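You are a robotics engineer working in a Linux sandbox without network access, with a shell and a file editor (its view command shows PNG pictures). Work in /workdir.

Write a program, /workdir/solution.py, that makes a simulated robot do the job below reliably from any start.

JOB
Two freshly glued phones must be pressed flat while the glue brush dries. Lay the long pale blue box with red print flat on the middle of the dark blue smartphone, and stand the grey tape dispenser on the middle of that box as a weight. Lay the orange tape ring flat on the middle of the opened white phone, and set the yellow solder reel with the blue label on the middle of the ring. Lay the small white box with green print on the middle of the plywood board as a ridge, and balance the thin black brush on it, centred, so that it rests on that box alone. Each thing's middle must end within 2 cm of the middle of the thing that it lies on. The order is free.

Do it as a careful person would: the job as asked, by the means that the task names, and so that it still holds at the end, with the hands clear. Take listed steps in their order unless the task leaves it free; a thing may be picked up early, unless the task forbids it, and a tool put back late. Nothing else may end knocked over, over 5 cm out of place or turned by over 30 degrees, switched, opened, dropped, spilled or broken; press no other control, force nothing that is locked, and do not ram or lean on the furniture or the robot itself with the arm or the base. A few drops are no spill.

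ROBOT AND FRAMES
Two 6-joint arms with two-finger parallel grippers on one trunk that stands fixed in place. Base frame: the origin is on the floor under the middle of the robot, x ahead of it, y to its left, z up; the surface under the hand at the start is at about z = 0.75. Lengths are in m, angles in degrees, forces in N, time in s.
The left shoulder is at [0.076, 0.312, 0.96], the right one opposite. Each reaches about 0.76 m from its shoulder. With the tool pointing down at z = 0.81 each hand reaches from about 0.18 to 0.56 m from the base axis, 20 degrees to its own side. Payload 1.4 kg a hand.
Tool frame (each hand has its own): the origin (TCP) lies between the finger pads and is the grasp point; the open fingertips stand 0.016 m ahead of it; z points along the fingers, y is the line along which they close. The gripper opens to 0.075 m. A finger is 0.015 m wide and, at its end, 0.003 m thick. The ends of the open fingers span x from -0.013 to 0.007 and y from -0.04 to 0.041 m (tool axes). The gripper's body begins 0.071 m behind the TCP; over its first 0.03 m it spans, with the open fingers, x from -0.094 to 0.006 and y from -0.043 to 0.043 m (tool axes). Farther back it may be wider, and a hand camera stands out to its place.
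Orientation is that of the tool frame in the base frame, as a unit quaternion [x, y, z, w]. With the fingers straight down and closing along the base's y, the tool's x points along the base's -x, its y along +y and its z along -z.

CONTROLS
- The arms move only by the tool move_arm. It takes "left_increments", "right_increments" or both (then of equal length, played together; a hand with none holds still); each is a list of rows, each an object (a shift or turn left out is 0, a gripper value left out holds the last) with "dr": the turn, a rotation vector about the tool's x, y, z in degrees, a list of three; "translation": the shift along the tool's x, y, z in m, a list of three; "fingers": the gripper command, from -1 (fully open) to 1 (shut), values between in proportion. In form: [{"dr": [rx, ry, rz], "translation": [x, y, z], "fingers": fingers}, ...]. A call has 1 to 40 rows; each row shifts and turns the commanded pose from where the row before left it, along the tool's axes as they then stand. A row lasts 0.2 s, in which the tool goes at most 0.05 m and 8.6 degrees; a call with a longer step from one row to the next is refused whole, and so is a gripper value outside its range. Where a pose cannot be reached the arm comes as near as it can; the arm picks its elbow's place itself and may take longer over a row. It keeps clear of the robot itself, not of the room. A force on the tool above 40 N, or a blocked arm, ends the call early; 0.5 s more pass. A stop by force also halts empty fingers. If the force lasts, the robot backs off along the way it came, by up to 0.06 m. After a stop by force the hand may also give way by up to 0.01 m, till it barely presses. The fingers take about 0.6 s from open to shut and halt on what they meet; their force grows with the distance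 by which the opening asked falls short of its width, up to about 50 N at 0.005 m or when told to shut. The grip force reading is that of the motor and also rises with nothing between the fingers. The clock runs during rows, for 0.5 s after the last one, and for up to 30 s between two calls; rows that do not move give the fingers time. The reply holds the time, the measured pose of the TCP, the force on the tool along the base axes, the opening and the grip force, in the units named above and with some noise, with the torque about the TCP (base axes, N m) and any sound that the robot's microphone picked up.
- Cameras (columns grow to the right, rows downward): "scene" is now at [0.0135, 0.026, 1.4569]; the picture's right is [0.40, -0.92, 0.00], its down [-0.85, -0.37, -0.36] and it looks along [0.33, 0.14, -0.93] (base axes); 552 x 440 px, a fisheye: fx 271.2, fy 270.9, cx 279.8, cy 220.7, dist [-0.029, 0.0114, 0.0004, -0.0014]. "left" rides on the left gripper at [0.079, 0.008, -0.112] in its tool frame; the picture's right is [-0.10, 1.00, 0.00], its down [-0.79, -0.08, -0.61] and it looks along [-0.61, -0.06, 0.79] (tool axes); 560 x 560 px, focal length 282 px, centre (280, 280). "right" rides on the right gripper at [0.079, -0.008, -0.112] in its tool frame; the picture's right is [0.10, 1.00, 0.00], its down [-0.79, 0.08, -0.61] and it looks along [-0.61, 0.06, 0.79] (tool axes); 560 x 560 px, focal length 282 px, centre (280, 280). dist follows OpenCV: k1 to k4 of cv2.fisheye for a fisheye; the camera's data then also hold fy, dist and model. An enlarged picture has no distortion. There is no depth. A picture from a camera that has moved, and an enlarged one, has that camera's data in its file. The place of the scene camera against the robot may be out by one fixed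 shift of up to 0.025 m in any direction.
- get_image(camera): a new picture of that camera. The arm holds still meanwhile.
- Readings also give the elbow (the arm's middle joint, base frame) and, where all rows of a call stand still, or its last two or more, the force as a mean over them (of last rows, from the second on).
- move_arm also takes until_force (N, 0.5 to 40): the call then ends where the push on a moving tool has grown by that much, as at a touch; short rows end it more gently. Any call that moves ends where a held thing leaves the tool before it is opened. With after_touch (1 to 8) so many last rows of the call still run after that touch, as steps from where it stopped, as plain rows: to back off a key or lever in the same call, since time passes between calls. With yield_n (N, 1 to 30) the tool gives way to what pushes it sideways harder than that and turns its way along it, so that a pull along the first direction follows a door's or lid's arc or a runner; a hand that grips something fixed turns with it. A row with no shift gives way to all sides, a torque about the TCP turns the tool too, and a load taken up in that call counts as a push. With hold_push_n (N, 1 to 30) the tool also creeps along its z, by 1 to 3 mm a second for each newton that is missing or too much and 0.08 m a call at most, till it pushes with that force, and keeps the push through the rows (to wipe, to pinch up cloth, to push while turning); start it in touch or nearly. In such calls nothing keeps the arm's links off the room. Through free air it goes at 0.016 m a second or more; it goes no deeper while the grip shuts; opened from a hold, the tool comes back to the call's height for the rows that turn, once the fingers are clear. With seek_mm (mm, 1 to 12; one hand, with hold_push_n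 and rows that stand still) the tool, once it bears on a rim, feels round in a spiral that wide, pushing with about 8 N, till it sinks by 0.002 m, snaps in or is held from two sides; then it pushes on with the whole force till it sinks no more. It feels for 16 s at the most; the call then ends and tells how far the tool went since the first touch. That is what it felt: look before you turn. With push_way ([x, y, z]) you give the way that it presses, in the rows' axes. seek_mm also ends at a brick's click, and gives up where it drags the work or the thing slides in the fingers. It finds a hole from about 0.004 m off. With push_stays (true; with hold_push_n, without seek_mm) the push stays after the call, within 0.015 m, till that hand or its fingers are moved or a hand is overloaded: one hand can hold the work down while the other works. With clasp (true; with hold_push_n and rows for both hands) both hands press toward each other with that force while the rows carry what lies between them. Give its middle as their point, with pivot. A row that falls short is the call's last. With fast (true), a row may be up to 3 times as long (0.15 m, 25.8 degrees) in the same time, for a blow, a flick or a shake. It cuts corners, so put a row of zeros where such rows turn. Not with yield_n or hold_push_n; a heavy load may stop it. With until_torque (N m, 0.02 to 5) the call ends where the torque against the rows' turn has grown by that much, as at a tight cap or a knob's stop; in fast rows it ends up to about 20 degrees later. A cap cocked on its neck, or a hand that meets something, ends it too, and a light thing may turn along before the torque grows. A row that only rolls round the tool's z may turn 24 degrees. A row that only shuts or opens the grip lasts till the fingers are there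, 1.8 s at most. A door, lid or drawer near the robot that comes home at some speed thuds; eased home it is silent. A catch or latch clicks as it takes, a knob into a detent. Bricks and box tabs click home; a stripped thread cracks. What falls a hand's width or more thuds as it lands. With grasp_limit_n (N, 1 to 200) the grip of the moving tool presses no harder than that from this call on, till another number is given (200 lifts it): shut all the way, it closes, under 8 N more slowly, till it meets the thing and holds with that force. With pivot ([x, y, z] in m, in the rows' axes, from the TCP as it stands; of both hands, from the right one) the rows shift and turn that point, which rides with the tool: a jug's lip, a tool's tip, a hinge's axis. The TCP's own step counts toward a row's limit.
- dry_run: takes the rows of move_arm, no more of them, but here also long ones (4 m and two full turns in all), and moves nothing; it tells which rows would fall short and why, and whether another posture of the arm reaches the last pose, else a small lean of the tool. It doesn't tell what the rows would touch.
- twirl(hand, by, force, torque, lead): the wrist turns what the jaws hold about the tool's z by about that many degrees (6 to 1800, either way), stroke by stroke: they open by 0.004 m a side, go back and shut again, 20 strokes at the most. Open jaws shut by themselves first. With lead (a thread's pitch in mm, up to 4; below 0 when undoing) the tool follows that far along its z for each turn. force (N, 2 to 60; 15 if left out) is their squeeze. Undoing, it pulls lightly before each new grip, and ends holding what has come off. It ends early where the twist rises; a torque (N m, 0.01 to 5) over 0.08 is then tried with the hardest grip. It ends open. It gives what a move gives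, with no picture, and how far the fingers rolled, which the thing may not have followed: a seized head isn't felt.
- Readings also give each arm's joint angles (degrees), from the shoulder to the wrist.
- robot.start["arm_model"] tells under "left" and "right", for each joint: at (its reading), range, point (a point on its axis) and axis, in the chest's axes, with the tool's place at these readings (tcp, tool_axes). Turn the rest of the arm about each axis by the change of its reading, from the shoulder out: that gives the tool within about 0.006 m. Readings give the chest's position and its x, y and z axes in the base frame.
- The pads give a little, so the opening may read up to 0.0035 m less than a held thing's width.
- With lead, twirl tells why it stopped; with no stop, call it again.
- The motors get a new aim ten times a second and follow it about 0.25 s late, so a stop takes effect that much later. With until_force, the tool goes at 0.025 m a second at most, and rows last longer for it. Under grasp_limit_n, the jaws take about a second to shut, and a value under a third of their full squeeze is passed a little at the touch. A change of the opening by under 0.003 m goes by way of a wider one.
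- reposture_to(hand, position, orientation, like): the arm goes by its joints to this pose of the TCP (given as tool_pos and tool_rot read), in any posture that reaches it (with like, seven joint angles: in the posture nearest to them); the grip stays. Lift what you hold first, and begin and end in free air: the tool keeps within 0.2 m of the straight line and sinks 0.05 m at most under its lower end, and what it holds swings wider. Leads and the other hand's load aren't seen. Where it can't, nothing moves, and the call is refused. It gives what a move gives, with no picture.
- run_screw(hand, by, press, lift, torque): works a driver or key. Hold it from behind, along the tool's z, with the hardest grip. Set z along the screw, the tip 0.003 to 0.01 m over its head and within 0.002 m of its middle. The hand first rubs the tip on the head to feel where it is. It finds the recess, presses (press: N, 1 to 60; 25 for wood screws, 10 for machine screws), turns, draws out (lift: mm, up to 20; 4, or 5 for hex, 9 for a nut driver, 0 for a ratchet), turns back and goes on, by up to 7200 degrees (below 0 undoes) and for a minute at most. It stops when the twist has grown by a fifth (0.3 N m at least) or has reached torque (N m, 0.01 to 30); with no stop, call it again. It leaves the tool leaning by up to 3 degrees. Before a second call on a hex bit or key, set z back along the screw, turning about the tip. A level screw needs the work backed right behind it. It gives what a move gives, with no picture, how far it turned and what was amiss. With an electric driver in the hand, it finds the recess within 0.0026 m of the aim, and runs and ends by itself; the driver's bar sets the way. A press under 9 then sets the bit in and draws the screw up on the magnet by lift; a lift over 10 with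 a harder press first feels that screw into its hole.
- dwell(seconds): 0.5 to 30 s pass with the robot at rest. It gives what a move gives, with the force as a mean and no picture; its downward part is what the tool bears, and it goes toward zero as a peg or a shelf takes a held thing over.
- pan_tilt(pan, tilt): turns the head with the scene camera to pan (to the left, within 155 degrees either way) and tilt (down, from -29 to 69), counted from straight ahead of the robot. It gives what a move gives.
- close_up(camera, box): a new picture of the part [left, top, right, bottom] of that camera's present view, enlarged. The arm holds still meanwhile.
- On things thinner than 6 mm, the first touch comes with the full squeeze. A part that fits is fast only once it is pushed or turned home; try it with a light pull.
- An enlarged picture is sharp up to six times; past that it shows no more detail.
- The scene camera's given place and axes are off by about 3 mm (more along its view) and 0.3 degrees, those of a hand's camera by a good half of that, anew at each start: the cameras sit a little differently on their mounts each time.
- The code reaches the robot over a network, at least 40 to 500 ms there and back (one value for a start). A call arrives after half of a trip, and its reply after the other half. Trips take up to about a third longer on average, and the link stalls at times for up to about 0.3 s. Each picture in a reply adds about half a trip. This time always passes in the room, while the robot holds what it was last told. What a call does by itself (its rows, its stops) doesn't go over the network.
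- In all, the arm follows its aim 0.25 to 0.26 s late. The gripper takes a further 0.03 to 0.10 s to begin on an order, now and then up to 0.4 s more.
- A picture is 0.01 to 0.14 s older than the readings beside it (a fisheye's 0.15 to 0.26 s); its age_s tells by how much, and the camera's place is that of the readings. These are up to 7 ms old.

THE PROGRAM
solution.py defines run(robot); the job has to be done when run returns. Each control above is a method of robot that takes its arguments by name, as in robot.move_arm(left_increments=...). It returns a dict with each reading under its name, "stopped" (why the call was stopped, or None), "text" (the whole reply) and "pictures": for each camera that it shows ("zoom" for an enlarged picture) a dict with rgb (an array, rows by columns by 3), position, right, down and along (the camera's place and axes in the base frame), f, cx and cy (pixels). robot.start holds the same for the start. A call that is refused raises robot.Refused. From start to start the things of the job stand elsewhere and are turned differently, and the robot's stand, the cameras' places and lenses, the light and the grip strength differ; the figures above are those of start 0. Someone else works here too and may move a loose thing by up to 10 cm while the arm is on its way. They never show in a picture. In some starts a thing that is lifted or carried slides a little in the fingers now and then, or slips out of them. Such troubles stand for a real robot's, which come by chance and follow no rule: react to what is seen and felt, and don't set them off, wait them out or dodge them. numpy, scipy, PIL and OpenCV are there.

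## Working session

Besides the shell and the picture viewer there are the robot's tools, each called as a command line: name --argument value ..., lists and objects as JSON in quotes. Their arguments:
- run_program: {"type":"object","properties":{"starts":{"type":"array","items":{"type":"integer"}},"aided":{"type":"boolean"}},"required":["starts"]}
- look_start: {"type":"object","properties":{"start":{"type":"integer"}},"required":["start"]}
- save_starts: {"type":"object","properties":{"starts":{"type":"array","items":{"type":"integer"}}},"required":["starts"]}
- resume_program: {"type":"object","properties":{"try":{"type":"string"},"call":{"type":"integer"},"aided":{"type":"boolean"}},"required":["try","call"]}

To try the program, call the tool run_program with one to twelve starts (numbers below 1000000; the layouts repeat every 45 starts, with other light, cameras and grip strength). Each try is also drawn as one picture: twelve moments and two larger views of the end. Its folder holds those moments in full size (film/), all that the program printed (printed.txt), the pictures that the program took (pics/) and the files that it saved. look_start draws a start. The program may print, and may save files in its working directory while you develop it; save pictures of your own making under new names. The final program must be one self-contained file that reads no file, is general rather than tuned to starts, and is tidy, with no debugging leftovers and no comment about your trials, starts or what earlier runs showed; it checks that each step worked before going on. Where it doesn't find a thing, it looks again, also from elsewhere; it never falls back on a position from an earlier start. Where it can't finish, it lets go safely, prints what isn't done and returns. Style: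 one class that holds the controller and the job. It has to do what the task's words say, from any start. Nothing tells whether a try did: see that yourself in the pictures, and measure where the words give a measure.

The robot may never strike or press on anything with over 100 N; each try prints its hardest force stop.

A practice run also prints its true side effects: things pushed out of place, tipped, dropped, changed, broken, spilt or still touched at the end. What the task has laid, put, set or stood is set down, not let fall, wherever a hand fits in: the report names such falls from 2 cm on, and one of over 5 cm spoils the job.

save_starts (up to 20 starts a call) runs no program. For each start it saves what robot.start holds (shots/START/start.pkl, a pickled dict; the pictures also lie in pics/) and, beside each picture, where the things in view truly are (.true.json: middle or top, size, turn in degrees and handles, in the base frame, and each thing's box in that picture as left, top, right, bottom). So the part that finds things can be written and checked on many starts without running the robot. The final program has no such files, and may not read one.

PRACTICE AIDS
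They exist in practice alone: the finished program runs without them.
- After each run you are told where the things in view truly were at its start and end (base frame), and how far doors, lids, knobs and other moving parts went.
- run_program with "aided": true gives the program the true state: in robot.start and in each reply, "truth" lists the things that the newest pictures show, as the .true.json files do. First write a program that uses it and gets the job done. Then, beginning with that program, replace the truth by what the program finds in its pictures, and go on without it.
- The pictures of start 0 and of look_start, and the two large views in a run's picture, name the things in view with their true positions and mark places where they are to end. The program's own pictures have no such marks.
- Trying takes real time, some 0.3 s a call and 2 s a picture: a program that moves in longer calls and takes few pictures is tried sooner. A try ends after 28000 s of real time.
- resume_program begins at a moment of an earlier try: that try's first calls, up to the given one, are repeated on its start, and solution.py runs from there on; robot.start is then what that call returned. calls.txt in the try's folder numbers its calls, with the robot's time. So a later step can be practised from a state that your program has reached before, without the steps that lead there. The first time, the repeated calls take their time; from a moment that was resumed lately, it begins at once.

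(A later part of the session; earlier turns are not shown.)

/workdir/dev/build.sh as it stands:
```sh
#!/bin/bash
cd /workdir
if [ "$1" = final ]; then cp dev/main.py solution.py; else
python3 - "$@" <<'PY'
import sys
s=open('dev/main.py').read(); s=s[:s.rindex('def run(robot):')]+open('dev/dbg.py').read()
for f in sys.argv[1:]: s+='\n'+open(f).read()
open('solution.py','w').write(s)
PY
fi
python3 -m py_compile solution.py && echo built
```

```bash
cd /workdir; sed -n 780,1200p dev/main.py
```

```text
            path = np.r_[np.linspace(start, via, 15), np.linspace(via, goal, 15)]
            lacking = margin - self.headroom(path, points, heights)
            level = (path[:, 2] + lacking).max() if lacking.max() > 0.003 else TABLE
            path[:, 2] = np.maximum(path[:, 2], level)
            cost = level + 0.2 * abs(detour) + (self.slack(hand, path).min() < 0)
            routes.append((cost, path[[0, 15, -1] if detour else [0, -1]]))
        pace = 0.025 if name else 0.04
        for corner in min(routes, key=lambda route: route[0])[1]:
            if min(self.gap(corner, self.pose(hand)), self.gap(corner, goal)) > 0.003:
                self.go(hand, corner, 0.008, pace)
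        self.go(hand, goal, within, pace)

    def park(self, hand):
        """Take an empty hand out of the head's view."""
        if self.gap(self.pose(hand), PARKED[hand]) > 0.05:
            self.travel(hand, PARKED[hand], 0.03)

    # ------------------------------------------------------------------ planning

    def hardship(self, hand, grip, poses, lift):
        """The cost of poses in which a hand grips or releases a thing and lifts; infinite where it can't."""
        sag = SAG * grip["weight"]
        slack = np.minimum(self.slack(hand, poses), self.slack(hand, self.moved(hand, poses, lift + sag, sag)))
        costs = np.full(len(poses), np.inf)
        if (slack > 0).any():
            poses = poses[slack > 0]
            room = self.headroom(poses, self.gripper_points(grip["opening"] / 1000), self.heights(0.002, grip["name"]))
            roll = self.wrap(poses[:, 3] - self.outward(hand, poses))
            costs[slack > 0] = (2 * (1 - slack[slack > 0].clip(0, 1)) ** 2 + 0.15 * roll ** 2
                                + np.where(room < -0.012, np.inf, -500 * np.minimum(room + 0.001, 0)))
        return costs

    def holds(self, grip):
        """The hand's poses, in a thing's own frame, that give a grip, and their costs."""
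        headings = np.arange(0, 360, 7.5 if THINGS[grip["name"]].get("round") else 180)
        banks = np.arange(-grip["bank"], grip["bank"] + 1, 2)
        ways = np.meshgrid(grip["shifts"], grip["tips"], headings, np.arange(-30, grip["tilt"] + 1, 5), banks)
        shift, tip, *angles = (way.ravel() for way in ways)
        heading, tilt, bank = np.radians(angles)
        height = tip + 4 * np.abs(np.sin(tilt)) + (grip["opening"] / 2 + 3) * np.abs(np.sin(bank))
        holds = np.c_[shift / 1000, 0 * shift, height / 1000, heading, tilt, bank]
        holds[:, :2] += grip["rim"] / 1000 * self.way(heading - np.sign(bank) * np.pi / 2)
        holds[:, :3] -= self.axes(holds) @ FINGERTIP
        costs = 2 * (tilt - 0.3) ** 2 + 6 * bank ** 2 + np.abs(shift) / 30 + (tip - grip["tips"][0]) / 20
        straining = np.maximum(np.abs(bank) - np.radians(max(grip["bank"] - 7, 0)), 0)
        return holds, costs + grip["cost"] + 60 * straining ** 2

    def levelled(self, holds):
        """Holds without their bank: a pinched wall lines up with the fingers, and turns with them."""
        level = holds * (1, 1, 1, 1, 1, 0)
        level[..., :3] += (self.axes(holds) - self.axes(level)) @ FINGERTIP
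        return level

    def holding(self, places, holds):
        """The hand's poses at which things, so held, are at these places."""
        cos, sin = np.cos(places[..., 3]), np.sin(places[..., 3])
        x, y, z, heading, tilt, bank = np.moveaxis(holds, -1, 0)
        return np.stack(np.broadcast_arrays(places[..., 0] + cos * x - sin * y, places[..., 1] + sin * x + cos * y,
                                            places[..., 2] + z, places[..., 3] + heading, tilt, bank), -1)

    def goals(self, name, target):
        """The places, and their costs, in which a thing may end on a support or on a spot."""
        turns = np.radians(np.arange(0, 360, 10))
        if not isinstance(target, str):
            return np.c_[np.tile(target[:3], (len(turns), 1)), turns], np.zeros(len(turns))
        under = self.places[target]
        places = np.c_[np.tile((*under[:2], self.top(target)), (len(turns), 1)), under[3] + turns]
        across = np.abs(np.sin(turns))
        shift = {"reel": -REEL_TAIL, "brush": BRUSH_SHIFT * across[:, None]}.get(name, 0)
        places[:, :2] += shift * self.way(places[:, 3])
        return places, ALONG.get(name, 0) * across

    def setting_costs(self, hand, grip, holds, target):
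        """The goals of a thing, and the cost of each (columns) for each hold (rows)."""
        goals, costs = self.goals(grip["name"], target)
        poses = self.holding(goals[None], holds[:, None])
        return goals, self.hardship(hand, grip, poses.reshape(-1, 6), 0.025).reshape(len(holds), -1) + costs

    def best_hold(self, hand, grip, place, target, like=None):
        """The cheapest (cost, hold) for taking a thing from a place to a target; like a pose, if one is given."""
        holds, costs = self.holds(grip)
        poses = self.holding(place, holds)
        costs += self.hardship(hand, grip, poses, 0.05)
        for pose in self.tried:
            costs += 0.4 * (np.abs(self.wrap(poses - pose)) < (0.025, 0.025, 0.025, 0.12, 0.12, 0.12)).all(1)
        if like is not None:
            costs += 2 * np.abs(self.wrap(poses - like)[:, 3:]).sum(1)
        best = np.argsort(costs)[:300]
        goals, more = self.setting_costs(hand, grip, self.levelled(holds[best]), target)
        costs = costs[best] + (more + 0.1 * np.abs(self.wrap(goals[:, 3] - place[3]))).min(1)
        return costs.min(), holds[best[costs.argmin()]]

    def plan(self, name, place, target):
        """The cheapest (cost, hold, hand, grip) for taking a thing from a place to a target."""
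        return min(((*self.best_hold(hand, grip, place, target), hand, grip)
                    for hand in ARM_BASES for grip in GRIPS if grip["name"] == name), key=lambda option: option[0])

    def spare_spots(self, name):
        """Free spots on which a thing may wait: where it first lay, or on the board."""
        spots = [self.homes[name]]
        if "board" in self.places:
            middles = np.array([(x, 0, self.size("board")[2]) for x in (0, -0.09, 0.09)])
            spots += [np.r_[middle, 0] for middle in self.put(middles, self.places["board"])]
        heights = self.heights(self.size(name)[1] / 2 + 0.004, name)
        return [spot for spot in spots if np.linalg.norm((spot - self.places[name])[:2]) > 0.05
                and self.height_at(heights, spot) < spot[2] + 0.002]

    # ------------------------------------------------------------------ handling things

    def follow_held(self):
        """Keep the place of a held thing in step with the hand."""
        if self.held:
            pose, hold = self.pose(self.held["hand"]), self.held["hold"]
            yaw = pose[3] - hold[3]
            self.places[self.held["name"]] = np.r_[pose[:3] - self.turn(yaw) @ hold[:3], yaw]

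    def lookout(self, hand, pose):
        """A pose within reach from which a hand's camera overlooks the given one."""
        poses = np.array([self.moved(hand, pose, 0.09, -back) for back in np.arange(0, 0.1, 0.01)])
        return poses[np.argmax(self.slack(hand, poses).clip(max=0.7))]

    def hovering(self, hand, pose, up):
        """A pose over the given one; higher where a tilt brings the camera low."""
        return self.moved(hand, pose, up + 0.11 * max(pose[4] - 0.6, 0))

    def find_again(self, hand, name):
        if not self.track(self.look(hand), name):
            self.doubted[name].append(self.places[name])
            raise RuntimeError(f"the {name} is not where it was")

    def press(self, hand, force, rows=6):
        """Let a hand sink till it presses; a little inward too, since a pressing arm slides outward."""
        pose = self.pose(hand)
        way = self.as_read(hand, pose)[1].T @ (self.moved(hand, pose, -1, -0.4) - pose)[:3]
        self.command(hand, [{}] * rows, hold_push_n=force, push_way=(way / np.linalg.norm(way)).tolist())

    def approach(self, hand, grip, hold, target):
        """Bring the open fingers round a thing, aiming anew at each look on the way down; gives the hold."""
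        name = grip["name"]
        self.set_fingers(hand, grip["opening"] / 1000)
        pose = self.holding(self.places[name], hold)
        self.travel(hand, self.lookout(hand, pose), 0.01)
        for _ in range(6):
            self.find_again(hand, name)
            cost, hold = self.best_hold(hand, grip, self.places[name], target, pose)
            if cost == np.inf:
                raise RuntimeError(f"the {hand} hand cannot take the {name} from where it is")
            pose = self.holding(self.places[name], hold)
            above = self.hovering(hand, pose, self.size(name)[2] + 0.018 - grip["tips"][0] / 1000)
            if self.gap(self.pose(hand), above) < 0.007:
                break
            self.travel(hand, above, 0.002)
        else:
            raise RuntimeError(f"the {hand} hand does not come to rest over the {name}")
        self.tried.append(pose)
        low = self.moved(hand, pose, 0.001 if grip["tips"][0] else 0.003)
        self.go(hand, low, 0.002, 0.012)
        if self.pose(hand)[2] > low[2] + 0.004:
            raise RuntimeError(f"the {hand} hand meets something on its way down to the {name}")
        return hold

    def draw_in(self, hand):
        """Draw what lies under the shut fingertips a little nearer."""
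        self.press(hand, 1)
        self.go(hand, self.moved(hand, self.pose(hand), -0.002, -0.016), 0.007, 0.006)
        self.go(hand, self.moved(hand, self.pose(hand), 0.03), 0.012, 0.012)

    def pick(self, hand, grip, hold):
        """Shut the fingers on a thing, check that they have it, and lift it."""
        name, width = grip["name"], grip["width"] / 1000
        for opening in (width + 0.006, 0) if grip["rim"] else (0,):
            if not grip["tips"][0]:
                self.press(hand, 2)
            self.set_fingers(hand, opening, grasp_limit_n=grip["squeeze"])
        if abs(self.width(hand) - width) > 0.006:
            raise RuntimeError(f"the fingers did not close on the {name}")
        pose, place = self.pose(hand), self.places[name]
        heading = pose[3] - place[3] if THINGS[name].get("round") else hold[3]
        ahead = (pose[:2] - place[:2]) @ self.way(pose[3])
        spot = ahead * self.way(heading) + grip["rim"] / 1000 * self.way(heading - np.sign(hold[5]) * np.pi / 2)
        height = self.levelled(pose)[2] - place[2]
        self.held = dict(name=name, hand=hand, grip=grip, origin=place, hold=np.r_[spot, height, heading, pose[4], 0])
        sag = SAG * grip["weight"]
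        self.step_to(hand, self.moved(hand, pose, sag + 0.008, sag)[None], 0.008)
        self.go(hand, self.moved(hand, pose, 0.02), 0.006, 0.012)

    def set_down(self, target):
        """Carry the held thing over its target, aiming anew at each look, and set it down."""
        name, hand, grip, hold = (self.held[key] for key in ("name", "hand", "grip", "hold"))
        for looks in range(6):
            goals, costs = self.setting_costs(hand, grip, hold[None], target)
            costs = costs[0] + (2 if looks else 0.1) * np.abs(self.wrap(goals[:, 3] - self.places[name][3]))
            if costs.min() == np.inf:
                raise RuntimeError(f"the {hand} hand cannot bring the {name} to its place")
            goal = goals[costs.argmin()]
            pose = self.holding(goal, hold)
            above = self.hovering(hand, pose, 0.02)
            if looks and self.gap(self.pose(hand), above) < 0.008:
                break
            self.travel(hand, above, 0.003)
            if isinstance(target, str):
                self.find_again(hand, target)
            else:
                self.look(hand)
        else:
            raise RuntimeError(f"the {name} does not come to rest over its place")
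        self.go(hand, self.moved(hand, pose, 0.005), 0.002, 0.01)
        self.release(goal[2])

    def release(self, level):
        """Lower the held thing until it stands, let go of it and lift the hand clear."""
        name, hand, grip = (self.held[key] for key in ("name", "hand", "grip"))
        self.press(hand, 2 + grip["weight"] / 2, 6 + grip["weight"])
        if not grip["tips"][0]:  # fingertips that bear on the support would drag it as they open
            self.go(hand, self.moved(hand, self.pose(hand), 0.003), 0.0015)
        self.places[name][2] = level
        self.held = None
        self.set_fingers(hand, grip["opening"] / 1000)
        self.go(hand, self.moved(hand, self.pose(hand), self.size(name)[2] + 0.02), 0.012, 0.02)

    def transfer(self, name, targets):
        """Bring a thing to the first of the targets that a hand can serve with ease, or else to the easiest."""
        plans = []
        for target in targets:
            cost, *plan = self.plan(name, self.places[name], target)
            plans.append((cost + (0 if isinstance(target, str) else 1.2), *plan, target))
            if cost < 3:
                break
        cost, hold, hand, grip, target = min(plans, key=lambda plan: plan[0], default=(np.inf,) * 5)
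        if cost == np.inf:
            raise RuntimeError(f"no hand can bring the {name} to its place")
        self.working = hand, grip
        hold = self.approach(hand, grip, hold, target)
        if grip["width"]:
            self.pick(hand, grip, hold)
            self.set_down(target)
            self.placings[name] += isinstance(target, str)
        else:
            self.draw_in(hand)

    def advance(self, name):
        """One step toward a thing's place: clear it, pass it to the other hand's side, or place it."""
        if load := self.load(name):
            self.transfer(load[0], self.spare_spots(load[0]))
        else:
            relays = (spot for spot in self.spare_spots(name) if self.plan(name, spot, JOB[name])[0] < 3)
            self.transfer(name, itertools.chain([JOB[name]], relays))

    def recover(self):
        """After a trouble: set down what is still held, back where it was if possible, and lift the hand clear."""
        hand, grip = self.working
        name = grip["name"]
        for spot in [self.held["origin"], *self.spare_spots(name)] if self.held else []:
            if self.held:
                self.attempt(self.set_down, spot)
        if self.held:
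            level = float(self.height_at(self.heights(0.015, name), self.places[name]))
            self.attempt(self.go, hand, self.moved(hand, self.pose(hand), level + 0.005 - self.places[name][2]))
            self.attempt(self.release, level)
        self.held = None
        self.set_fingers(hand, max(grip["opening"] / 1000, self.width(hand)))
        self.go(hand, self.moved(hand, self.pose(hand), self.size(name)[2] + 0.02), 0.012, 0.02)

    # ------------------------------------------------------------------ the job

    def miss(self, name):
        """How far a thing's middle is from the middle of its support; infinite unless it lies on it."""
        if name not in self.places or JOB[name] not in self.places or name not in self.load(JOB[name]):
            return np.inf
        middle = self.places[name][:2] + (REEL_TAIL * self.way(self.places[name][3]) if name == "reel" else 0)
        return np.linalg.norm(middle - self.places[JOB[name]][:2])

    def is_done(self, name):
        """Whether a thing is well placed; the bar is higher while another go at it is cheap."""
        cheap = name in self.places and self.placings[name] < 3 and self.tries[name] < 8 and not self.load(name)
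        return self.miss(name) < (NEAR[name] / 1000 if cheap else 0.016)

    def next_thing(self):
        for name, support in JOB.items():
            ready = name in self.places and support in self.places and (support not in JOB or self.is_done(support))
            if ready and not self.is_done(name) and self.tries[name] < 10:
                return name
        return None

    def attempt(self, step, *arguments):
        """Whether a step went through; a trouble is told and ends the step alone."""
        try:
            step(*arguments)
        except (RuntimeError, ValueError, LookupError, cv2.error, self.robot.Refused) as trouble:
            print(f"Trouble: {trouble}.")
            return False
        return True

    def look_around(self, hand):
        """Search the table for missing things with a hand's camera, from several sides."""
        for distance, heading in SEARCH_POSES:
            heading *= np.sign(ARM_BASES[hand][1])
            pose = np.r_[ARM_BASES[hand][:2] + distance * self.way(heading), 0.9, heading, 0.8 * distance, 0]
            if len(self.places) < len(THINGS) and self.slack(hand, pose[None])[0] > 0:
                self.travel(hand, pose, 0.02)
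                self.find_missing(self.look(hand))

    def take_stock(self):
        """Look the table over with the hands out of the way, and from elsewhere if something is missing."""
        for hand in ARM_BASES:
            self.attempt(self.park, hand)
        self.survey(self.head_tiles() if self.tile_boxes else self.set_up_head())
        if len(self.places) < len(THINGS) and self.searches < 4:
            self.searches += 1
            for hand in ARM_BASES:
                self.attempt(self.look_around, hand)
                self.attempt(self.park, hand)

    def run(self):
        self.attempt(self.take_stock)
        while name := self.next_thing():
            self.tries[name] += 1
            self.working = None
            if not self.attempt(self.advance, name) and self.working:
                self.attempt(self.recover)
            self.attempt(self.take_stock)
        undone = [f"the {name} is not on the middle of the {JOB[name]}" for name in JOB if not self.is_done(name)]
        print("Not done: " + "; ".join(undone) + "." if undone else "The job is done.")


def run(robot):
    PhonePress(robot).run()
```

```bash
cd /workdir; dev/build.sh final; cmp dev/main.py solution.py && echo same; cp dev/main.py dev/main_v7.py; grep -n "open(\|truth\|dbg" solution.py
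```

```text
built
same
```

run_program --starts '[311,312,313,314,352,354]' --aided false

```text
start 311: the program ran to its end; ended at 366 s after 260 calls; force stops 0; side effects: none; picture: runs/026_start311/film.png
truly, at the start (base frame, m): blue cable box middle [0.38, 0.227, 0.762], turned 90.0 degrees; blue smartphone middle [0.61, 0.168, 0.754], turned -180.0 degrees; tape dispenser middle [0.557, 0.327, 0.786], turned -180.0 degrees; heat tape roll middle [0.697, -0.022, 0.756], turned -7.0 degrees; opened white phone middle [0.63, -0.05, 0.753], turned 90.0 degrees; solder reel middle [0.68, -0.181, 0.763], turned 90.0 degrees; small white cable box middle [0.487, -0.199, 0.765], turned 90.0 degrees; plywood work board middle [0.5, 0.05, 0.754], turned 90.0 degrees; black board brush middle [0.456, -0.277, 0.758], turned -180.0 degrees; steel tweezers middle [0.367, -0.39, 0.754], turned 90.0 degrees; tweezers leg middle [0.373, -0.4, 0.754], turned to -0.0 degrees (shut 0.0, open 5.0); phone battery middle [0.63, -0.078, 0.754], turned 92.0 degrees; pale phone mid-frame middle [0.47, -0.4, 0.753], turned 90.0 degrees
truly, at the end (base frame, m): blue cable box middle [0.611, 0.166, 0.771], turned 121.0 degrees; blue smartphone middle [0.61, 0.168, 0.754], turned -180.0 degrees; tape dispenser middle [0.611, 0.165, 0.819], turned 130.0 degrees; heat tape roll middle [0.625, -0.048, 0.762], turned 18.0 degrees; opened white phone middle [0.626, -0.055, 0.753], turned 93.0 degrees; solder reel middle [0.628, -0.045, 0.781], turned 87.0 degrees; small white cable box middle [0.5, 0.05, 0.774], turned 60.0 degrees; plywood work board middle [0.5, 0.05, 0.754], turned 90.0 degrees; black board brush middle [0.497, 0.05, 0.797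], turned -120.0 degrees; steel tweezers middle [0.367, -0.39, 0.754], turned 90.0 degrees; tweezers leg middle [0.373, -0.4, 0.754], turned to -0.0 degrees (shut 0.0, open 5.0); pale phone mid-frame middle [0.47, -0.4, 0.753], turned 90.0 degrees; red screwdriver middle [0.45, 0.561, 0.756], turned 90.0 degrees
truly, parts that move: tweezers leg turns from 0 (shut) to 5 (open) degrees: -0 at the start, -0 to -0 on the way, -0 at the end; phone power key slides from 0 (shut) to 1 (open) mm: -0 at the start, -0 to -0 on the way, -0 at the end; near board screw turns from 0 (shut) to 360 (open) degrees: 0 at the start, 0 to 0 on the way, 0 at the end; far board screw turns from 0 (shut) to 360 (open) degrees: 0 at the start, 0 to 0 on the way, 0 at the end; phone quieter key slides from 0 (shut) to 1 (open) mm: -0 at the start, -0 to -0 on the way, -0 at the end; phone louder key slides from 0 (shut) to 1 (open) mm: -0 at the start, -0 to -0 on the way, -0 at the end
Trouble: the reel has left the fingers.
The job is done.

start 312: the program ran to its end; ended at 376 s after 227 calls; force stops 0; side effects: none; picture: runs/026_start312/film.png
truly, at the start (base frame, m): blue cable box middle [0.275, 0.235, 0.762], turned 90.0 degrees; blue smartphone middle [0.51, 0.168, 0.754], turned -180.0 degrees; tape dispenser middle [0.453, 0.385, 0.786], turned -180.0 degrees; heat tape roll middle [0.615, 0.144, 0.756], turned 69.0 degrees; opened white phone middle [0.53, -0.05, 0.753], turned 90.0 degrees; solder reel middle [0.58, -0.181, 0.763], turned 90.0 degrees; small white cable box middle [0.429, -0.174, 0.765], turned 90.0 degrees; plywood work board middle [0.4, 0.05, 0.754], turned 90.0 degrees; black board brush middle [0.479, -0.3, 0.758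], turned -180.0 degrees; phone battery middle [0.53, -0.078, 0.754], turned 92.0 degrees; tweezers leg middle [0.273, -0.4, 0.754], turned to -0.0 degrees (shut 0.0, open 5.0); steel tweezers middle [0.267, -0.39, 0.754], turned 90.0 degrees; dark phone mid-frame middle [0.64, 0.295, 0.753], turned 82.0 degrees; pale phone mid-frame middle [0.37, -0.4, 0.753], turned 90.0 degrees; small green sensor board middle [0.72, 0.21, 0.75], turned 90.0 degrees; blue main board middle [0.735, 0.03, 0.751], turned 62.0 degrees
truly, at the end (base frame, m): blue cable box middle [0.505, 0.168, 0.771], turned 91.0 degrees; blue smartphone middle [0.51, 0.168, 0.754], turned -180.0 degrees; tape dispenser middle [0.502, 0.167, 0.819], turned 90.0 degrees; heat tape roll middle [0.534, -0.051, 0.762], turned 62.0 degrees; opened white phone middle [0.53, -0.05, 0.753], turned 90.0 degrees; solder reel middle [0.541, -0.056, 0.781], turned 98.0 degrees; small white cable box middle [0.398, 0.048, 0.774], turned 60.0 degrees; plywood work board middle [0.4, 0.05, 0.754], turned 90.0 degrees; black board brush middle [0.397, 0.048, 0.797], turned -120.0 degrees; steel tweezers middle [0.267, -0.39, 0.754], turned 90.0 degrees; tweezers leg middle [0.273, -0.4, 0.754], turned to -0.0 degrees (shut 0.0, open 5.0); red screwdriver middle [0.35, 0.561, 0.756], turned 90.0 degrees; pale phone mid-frame middle [0.37, -0.4, 0.753], turned 90.0 degrees; white adaptor box middle [0.515, -0.5, 0.78], turned 86.0 degrees; red glue box middle [0.625, 0.51, 0.81], turned 95.0 degrees
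truly, parts that move: tweezers leg turns from 0 (shut) to 5 (open) degrees: -0 at the start, -0 to -0 on the way, -0 at the end; near board screw turns from 0 (shut) to 360 (open) degrees: 0 at the start, 0 to 0 on the way, 0 at the end; far board screw turns from 0 (shut) to 360 (open) degrees: 0 at the start, 0 to 0 on the way, 0 at the end; phone louder key slides from 0 (shut) to 1 (open) mm: -0 at the start, -0 to -0 on the way, -0 at the end; phone quieter key slides from 0 (shut) to 1 (open) mm: -0 at the start, -0 to -0 on the way, -0 at the end; phone power key slides from 0 (shut) to 1 (open) mm: -0 at the start, -0 to -0 on the way, -0 at the end
The job is done.

start 313: the program ran to its end; ended at 280 s after 219 calls; force stops 0; side effects: none; picture: runs/026_start313/film.png
truly, at the start (base frame, m): blue cable box middle [0.328, 0.158, 0.762], turned 90.0 degrees; blue smartphone middle [0.51, 0.067, 0.754], turned 180.0 degrees; tape dispenser middle [0.381, 0.313, 0.786], turned -180.0 degrees; heat tape roll middle [0.613, -0.007, 0.756], turned -160.0 degrees; opened white phone middle [0.53, -0.15, 0.753], turned 90.0 degrees; solder reel middle [0.58, -0.281, 0.763], turned 90.0 degrees; small white cable box middle [0.391, -0.268, 0.765], turned 90.0 degrees; plywood work board middle [0.364, -0.07, 0.754], turned 86.0 degrees; black board brush middle [0.345, -0.36, 0.758], turned 180.0 degrees; phone battery middle [0.53, -0.178, 0.754], turned 91.0 degrees; steel tweezers middle [0.267, -0.49, 0.754], turned 90.0 degrees; pale phone mid-frame middle [0.37, -0.5, 0.753], turned 90.0 degrees
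truly, at the end (base frame, m): blue cable box middle [0.51, 0.067, 0.771], turned 90.0 degrees; blue smartphone middle [0.51, 0.067, 0.754], turned 180.0 degrees; tape dispenser middle [0.51, 0.065, 0.819], turned 89.0 degrees; heat tape roll middle [0.533, -0.15, 0.762], turned -162.0 degrees; opened white phone middle [0.53, -0.149, 0.753], turned 90.0 degrees; solder reel middle [0.535, -0.151, 0.781], turned 90.0 degrees; small white cable box middle [0.366, -0.071, 0.774], turned 56.0 degrees; plywood work board middle [0.364, -0.07, 0.754], turned 86.0 degrees; black board brush middle [0.367, -0.07, 0.797], turned -124.0 degrees; steel tweezers middle [0.267, -0.49, 0.754], turned 90.0 degrees; tweezers leg middle [0.273, -0.5, 0.754], turned to -0.0 degrees (shut 0.0, open 5.0); red screwdriver middle [0.35, 0.461, 0.756], turned 90.0 degrees; pale phone mid-frame middle [0.37, -0.5, 0.753], turned 90.0 degrees; white adaptor box middle [0.515, -0.6, 0.78], turned 86.0 degrees; phone battery middle [0.53, -0.178, 0.754], turned 91.0 degrees
truly, parts that move: tweezers leg turns from 0 (shut) to 5 (open) degrees: -0 at the start, -0 to -0 on the way, -0 at the end; near board screw turns from 0 (shut) to 360 (open) degrees: 0 at the start, 0 to 0 on the way, 0 at the end; far board screw turns from 0 (shut) to 360 (open) degrees: 0 at the start, 0 to 0 on the way, 0 at the end; phone power key slides from 0 (shut) to 1 (open) mm: -0 at the start, -0 to -0 on the way, -0 at the end
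The job is done.

start 314: the program ran to its end; ended at 350 s after 241 calls; force stops 0; side effects: none; picture: runs/026_start314/film.png
truly, at the start (base frame, m): blue cable box middle [0.355, 0.22, 0.762], turned 90.0 degrees; blue smartphone middle [0.51, 0.117, 0.754], turned 180.0 degrees; tape dispenser middle [0.408, 0.376, 0.786], turned 180.0 degrees; heat tape roll middle [0.73, 0.052, 0.756], turned 93.0 degrees; opened white phone middle [0.53, -0.1, 0.753], turned 90.0 degrees; solder reel middle [0.58, -0.231, 0.763], turned 90.0 degrees; small white cable box middle [0.289, -0.236, 0.765], turned 90.0 degrees; plywood work board middle [0.352, -0.009, 0.754], turned -102.0 degrees; black board brush middle [0.335, -0.336, 0.758], turned 180.0 degrees; phone battery middle [0.53, -0.128, 0.754], turned 91.0 degrees; pale phone mid-frame middle [0.37, -0.45, 0.753], turned 90.0 degrees; dark phone mid-frame middle [0.64, 0.245, 0.753], turned 82.0 degrees; red screwdriver middle [0.35, 0.511, 0.756], turned 90.0 degrees; steel parts dish middle [0.692, -0.262, 0.757], turned 90.0 degrees; iron stand middle [0.733, -0.103, 0.792], turned 90.0 degrees; red glue box middle [0.625, 0.46, 0.81], turned 95.0 degrees
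truly, at the end (base frame, m): blue cable box middle [0.506, 0.118, 0.771], turned 90.0 degrees; blue smartphone middle [0.51, 0.118, 0.754], turned -180.0 degrees; tape dispenser middle [0.502, 0.116, 0.819], turned 89.0 degrees; heat tape roll middle [0.529, -0.097, 0.762], turned 108.0 degrees; opened white phone middle [0.53, -0.1, 0.753], turned 90.0 degrees; solder reel middle [0.532, -0.098, 0.781], turned 89.0 degrees; small white cable box middle [0.352, -0.009, 0.774], turned 117.0 degrees; plywood work board middle [0.352, -0.009, 0.754], turned -102.0 degrees; black board brush middle [0.348, -0.012, 0.797], turned -62.0 degrees; steel tweezers middle [0.267, -0.44, 0.754], turned 90.0 degrees; tweezers leg middle [0.273, -0.45, 0.754], turned to -0.0 degrees (shut 0.0, open 5.0); red screwdriver middle [0.35, 0.511, 0.756], turned 90.0 degrees; pale phone mid-frame middle [0.37, -0.45, 0.753], turned 90.0 degrees; white adaptor box middle [0.515, -0.55, 0.78], turned 86.0 degrees; phone battery middle [0.53, -0.128, 0.754], turned 91.0 degrees
truly, parts that move: tweezers leg turns from 0 (shut) to 5 (open) degrees: -0 at the start, -0 to -0 on the way, -0 at the end; far board screw turns from 0 (shut) to 360 (open) degrees: 0 at the start, 0 to 0 on the way, 0 at the end; near board screw turns from 0 (shut) to 360 (open) degrees: 0 at the start, 0 to 0 on the way, 0 at the end; phone louder key slides from 0 (shut) to 1 (open) mm: -0 at the start, -0 to -0 on the way, -0 at the end; phone quieter key slides from 0 (shut) to 1 (open) mm: -0 at the start, -0 to -0 on the way, -0 at the end; phone power key slides from 0 (shut) to 1 (open) mm: -0 at the start, -0 to -0 on the way, -0 at the end
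The job is done.

start 352: the program ran to its end; ended at 345 s after 226 calls; force stops 0; side effects: none; picture: runs/026_start352/film.png
truly, at the start (base frame, m): blue cable box middle [0.372, 0.25, 0.762], turned 90.0 degrees; blue smartphone middle [0.56, 0.117, 0.754], turned 180.0 degrees; tape dispenser middle [0.406, 0.363, 0.786], turned -180.0 degrees; heat tape roll middle [0.666, 0.08, 0.756], turned -106.0 degrees; opened white phone middle [0.58, -0.1, 0.753], turned 90.0 degrees; solder reel middle [0.63, -0.231, 0.763], turned 90.0 degrees; small white cable box middle [0.313, -0.214, 0.765], turned 90.0 degrees; plywood work board middle [0.45, 0.0, 0.754], turned 90.0 degrees; black board brush middle [0.338, -0.296, 0.758], turned 180.0 degrees; dark phone mid-frame middle [0.69, 0.245, 0.753], turned 82.0 degrees; phone battery middle [0.58, -0.128, 0.754], turned 91.0 degrees; steel tweezers middle [0.317, -0.44, 0.754], turned 90.0 degrees; tweezers leg middle [0.323, -0.45, 0.754], turned to -0.0 degrees (shut 0.0, open 5.0)
truly, at the end (base frame, m): blue cable box middle [0.561, 0.114, 0.771], turned -70.0 degrees; blue smartphone middle [0.56, 0.117, 0.754], turned -180.0 degrees; tape dispenser middle [0.557, 0.114, 0.819], turned 110.0 degrees; heat tape roll middle [0.583, -0.104, 0.762], turned -127.0 degrees; opened white phone middle [0.58, -0.1, 0.753], turned 90.0 degrees; solder reel middle [0.589, -0.102, 0.781], turned 92.0 degrees; small white cable box middle [0.453, 0.0, 0.774], turned 121.0 degrees; plywood work board middle [0.45, 0.0, 0.754], turned 90.0 degrees; black board brush middle [0.452, 0.0, 0.797], turned -59.0 degrees; steel tweezers middle [0.317, -0.44, 0.754], turned 90.0 degrees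; tweezers leg middle [0.323, -0.45, 0.754], turned to -0.0 degrees (shut 0.0, open 5.0); red screwdriver middle [0.4, 0.511, 0.756], turned 90.0 degrees; pale phone mid-frame middle [0.42, -0.45, 0.753], turned 90.0 degrees; white adaptor box middle [0.565, -0.55, 0.78], turned 86.0 degrees
truly, parts that move: tweezers leg turns from 0 (shut) to 5 (open) degrees: -0 at the start, -0 to -0 on the way, -0 at the end; far board screw turns from 0 (shut) to 360 (open) degrees: 0 at the start, 0 to 0 on the way, 0 at the end; near board screw turns from 0 (shut) to 360 (open) degrees: 0 at the start, 0 to 0 on the way, 0 at the end; phone louder key slides from 0 (shut) to 1 (open) mm: -0 at the start, -0 to -0 on the way, -0 at the end; phone quieter key slides from 0 (shut) to 1 (open) mm: -0 at the start, -0 to -0 on the way, -0 at the end; phone power key slides from 0 (shut) to 1 (open) mm: -0 at the start, -0 to -0 on the way, -0 at the end
The job is done.

start 354: the program ran to its end; ended at 356 s after 267 calls; force stops 0; side effects: none; picture: runs/026_start354/film.png
truly, at the start (base frame, m): blue cable box middle [0.402, 0.286, 0.762], turned 90.0 degrees; blue smartphone middle [0.61, 0.117, 0.754], turned 180.0 degrees; tape dispenser middle [0.582, 0.332, 0.787], turned 180.0 degrees; heat tape roll middle [0.716, 0.049, 0.756], turned 82.0 degrees; opened white phone middle [0.63, -0.1, 0.753], turned 90.0 degrees; solder reel middle [0.68, -0.231, 0.763], turned 90.0 degrees; small white cable box middle [0.56, -0.227, 0.765], turned 90.0 degrees; plywood work board middle [0.43, 0.031, 0.754], turned -91.0 degrees; black board brush middle [0.478, -0.304, 0.758], turned 180.0 degrees; phone battery middle [0.63, -0.128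, 0.754], turned 91.0 degrees; steel tweezers middle [0.367, -0.44, 0.754], turned 90.0 degrees; tweezers leg middle [0.373, -0.45, 0.754], turned to -0.0 degrees (shut 0.0, open 5.0); dark phone mid-frame middle [0.74, 0.245, 0.753], turned 82.0 degrees; pale phone mid-frame middle [0.47, -0.45, 0.753], turned 90.0 degrees
truly, at the end (base frame, m): blue cable box middle [0.617, 0.114, 0.771], turned 131.0 degrees; blue smartphone middle [0.608, 0.118, 0.754], turned -179.0 degrees; tape dispenser middle [0.616, 0.113, 0.819], turned 140.0 degrees; heat tape roll middle [0.632, -0.1, 0.762], turned 44.0 degrees; opened white phone middle [0.63, -0.1, 0.753], turned 90.0 degrees; solder reel middle [0.639, -0.099, 0.781], turned 93.0 degrees; small white cable box middle [0.431, 0.028, 0.774], turned 58.0 degrees; plywood work board middle [0.43, 0.031, 0.754], turned -91.0 degrees; black board brush middle [0.431, 0.028, 0.797], turned -121.0 degrees; steel tweezers middle [0.367, -0.44, 0.754], turned 90.0 degrees; tweezers leg middle [0.373, -0.45, 0.754], turned to -0.0 degrees (shut 0.0, open 5.0); red screwdriver middle [0.45, 0.511, 0.756], turned 90.0 degrees; pale phone mid-frame middle [0.47, -0.45, 0.753], turned 90.0 degrees
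truly, parts that move: tweezers leg turns from 0 (shut) to 5 (open) degrees: -0 at the start, -0 to -0 on the way, -0 at the end; phone power key slides from 0 (shut) to 1 (open) mm: -0 at the start, -0 to -0 on the way, -0 at the end; phone quieter key slides from 0 (shut) to 1 (open) mm: -0 at the start, -0 to -0 on the way, -0 at the end; phone louder key slides from 0 (shut) to 1 (open) mm: -0 at the start, -0 to -0 on the way, -0 at the end
The job is done.
```

View /workdir/runs/026_start311/film.png

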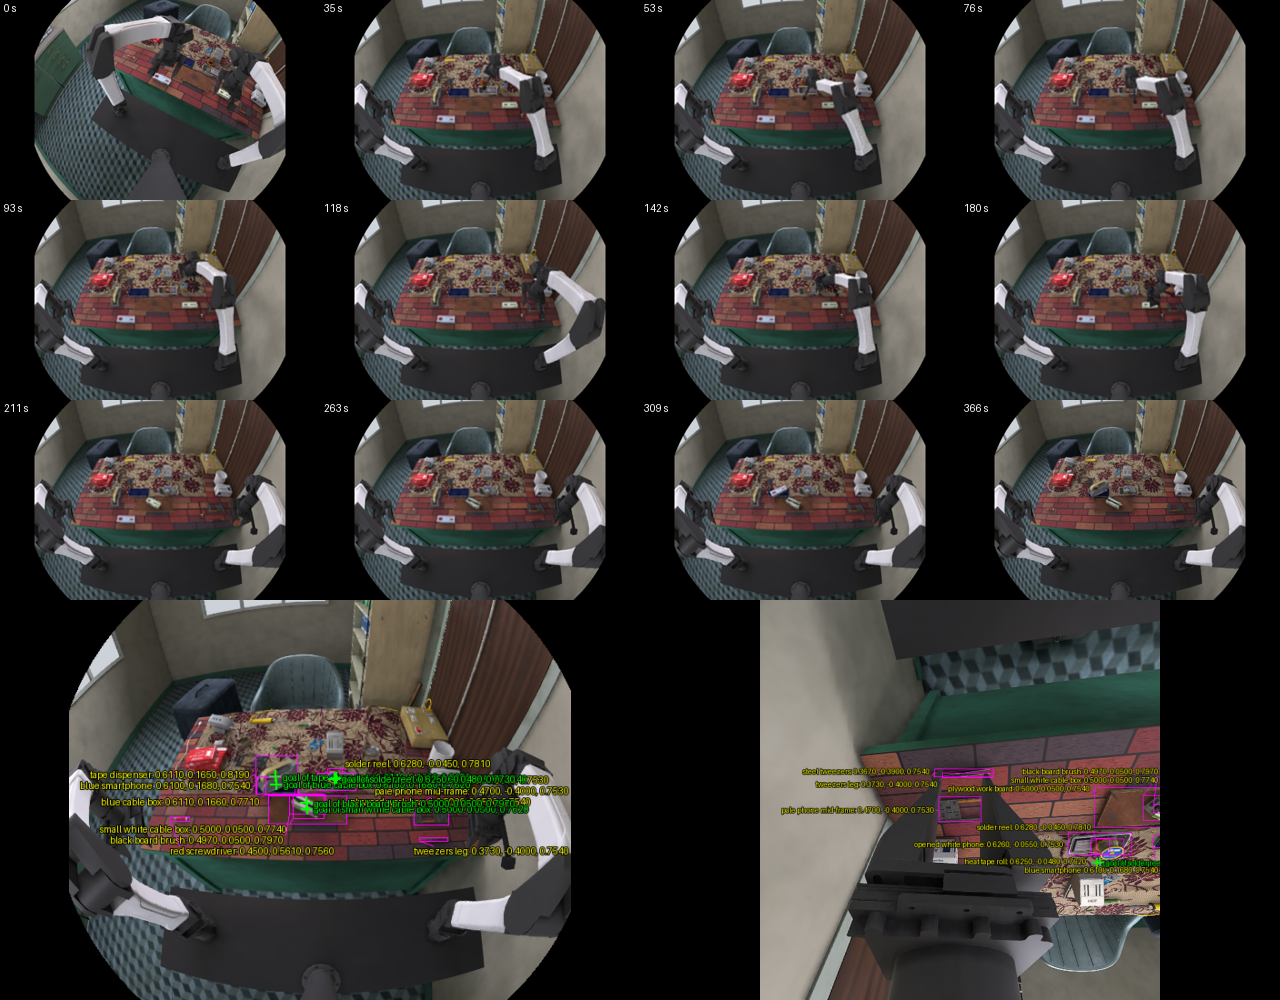

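View /workdir/runs/026_start354/film.png

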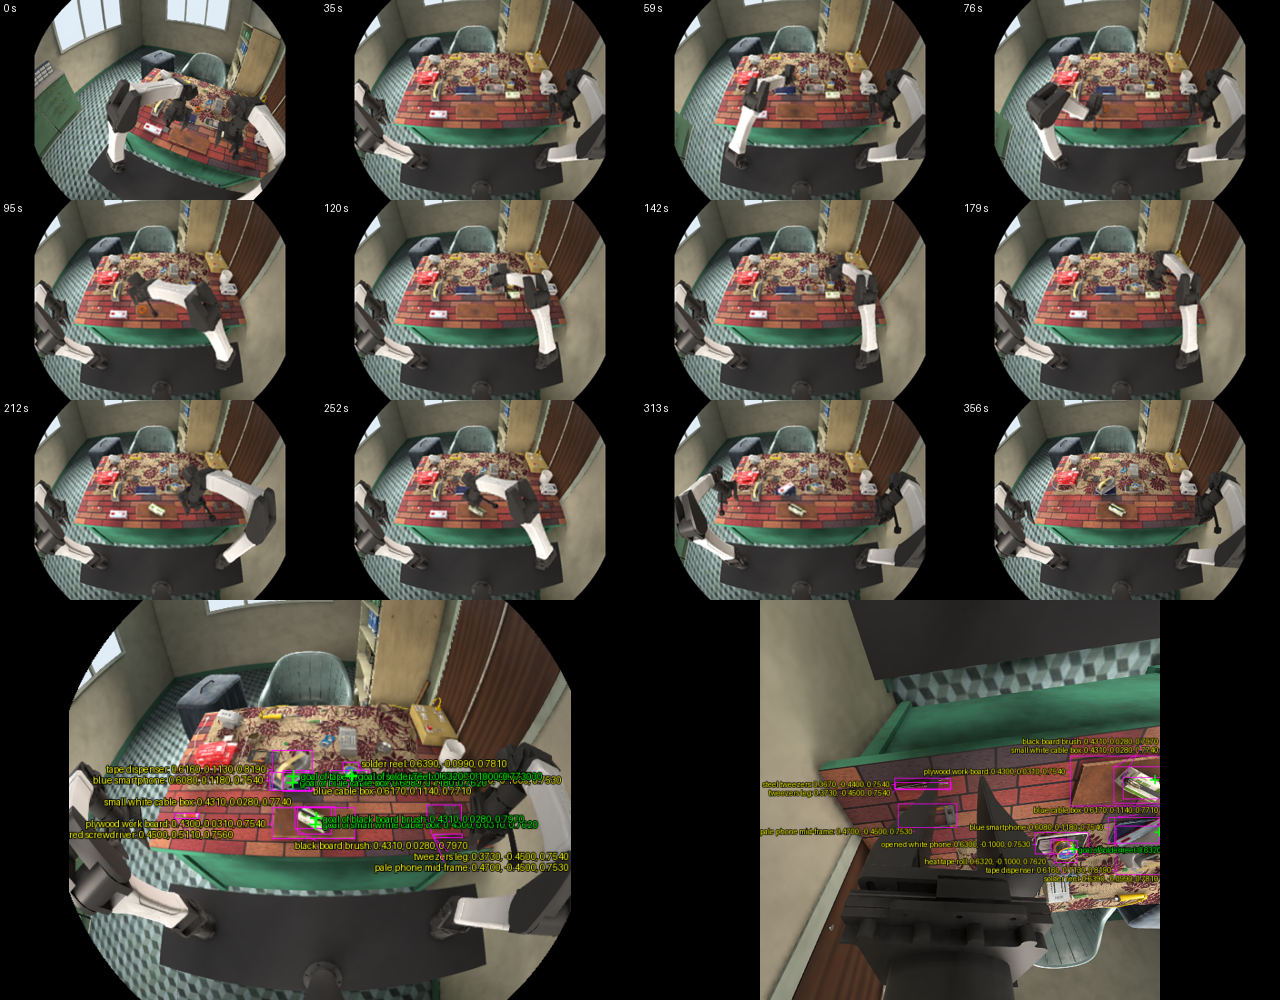

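```bash
cd /workdir; ls runs/026_start311; sed -n 1,130p runs/026_start311/calls.txt | cut -c1-160
```

```text
calls.txt
film
film.png
pics
printed.txt
solution.py
1 1.8 s move_arm
2 3.8 s move_arm
3 5.7 s move_arm
4 7.6 s move_arm
5 9.2 s pan_tilt
6 9.4 s get_image
7 9.6 s close_up
8 9.9 s close_up
9 10.2 s close_up
10 10.5 s close_up
11 10.8 s close_up
12 11.0 s close_up
13 29.7 s move_arm
14 31.6 s move_arm
15 33.5 s move_arm
16 35.4 s move_arm
17 36.4 s move_arm
18 36.6 s get_image
19 39.3 s move_arm
20 40.2 s move_arm
21 41.1 s move_arm
22 41.3 s get_image
23 44.4 s move_arm
24 45.3 s move_arm
25 46.2 s move_arm
26 47.1 s move_arm
27 49.1 s move_arm
28 50.7 s move_arm
29 52.6 s move_arm
30 54.4 s move_arm
31 55.5 s move_arm
32 56.8 s move_arm
33 57.9 s move_arm
34 58.8 s move_arm
35 60.7 s move_arm
36 61.6 s move_arm
37 61.8 s get_image
38 64.6 s move_arm
39 65.9 s move_arm
40 67.8 s move_arm
41 69.1 s move_arm
42 70.1 s move_arm
43 71.0 s move_arm
44 71.9 s move_arm
45 73.2 s move_arm
46 74.5 s move_arm
47 75.8 s move_arm
48 77.2 s move_arm
49 79.1 s move_arm
50 81.1 s move_arm
51 83.0 s move_arm
52 83.2 s close_up
53 83.5 s close_up
54 83.8 s close_up
55 84.2 s close_up
56 84.5 s close_up
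57 84.8 s close_up
58 87.2 s move_arm
59 89.1 s move_arm
60 91.0 s move_arm
61 92.9 s move_arm
62 93.1 s get_image
63 95.8 s move_arm
64 96.7 s move_arm
65 97.6 s move_arm
66 98.5 s move_arm
67 98.7 s get_image
68 101.7 s move_arm
69 102.6 s move_arm
70 104.9 s move_arm
71 106.2 s move_arm
72 107.5 s move_arm
73 108.7 s move_arm
74 110.7 s move_arm
75 112.2 s move_arm
76 113.5 s move_arm
77 114.4 s move_arm
78 116.3 s move_arm
79 118.3 s move_arm
80 120.2 s move_arm
81 120.4 s close_up
82 120.7 s close_up
83 121.0 s close_up
84 121.4 s close_up
85 121.7 s close_up
86 122.0 s close_up
87 124.8 s move_arm
88 126.7 s move_arm
89 128.7 s move_arm
90 130.6 s move_arm
91 130.8 s get_image
92 133.2 s move_arm
93 133.4 s get_image
94 136.9 s move_arm
95 137.8 s move_arm
96 138.7 s move_arm
97 139.6 s move_arm
98 141.9 s move_arm
99 143.0 s move_arm
100 144.3 s move_arm
101 145.4 s move_arm
102 146.3 s move_arm
103 148.3 s move_arm
104 148.5 s get_image
105 151.2 s move_arm
106 152.5 s move_arm
107 155.2 s move_arm
108 156.5 s move_arm
109 157.8 s move_arm
110 159.0 s move_arm
111 160.3 s move_arm
112 162.3 s move_arm
113 164.2 s move_arm
114 166.1 s move_arm
115 166.2 s close_up
116 166.5 s close_up
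117 166.8 s close_up
118 167.1 s close_up
119 167.4 s close_up
120 167.7 s close_up
121 170.3 s move_arm
122 172.9 s move_arm
123 175.4 s move_arm
124 175.6 s get_image
125 178.6 s move_arm
126 179.5 s move_arm
127 179.7 s get_image
128 183.0 s move_arm
129 185.8 s move_arm
130 186.9 s move_arm
```

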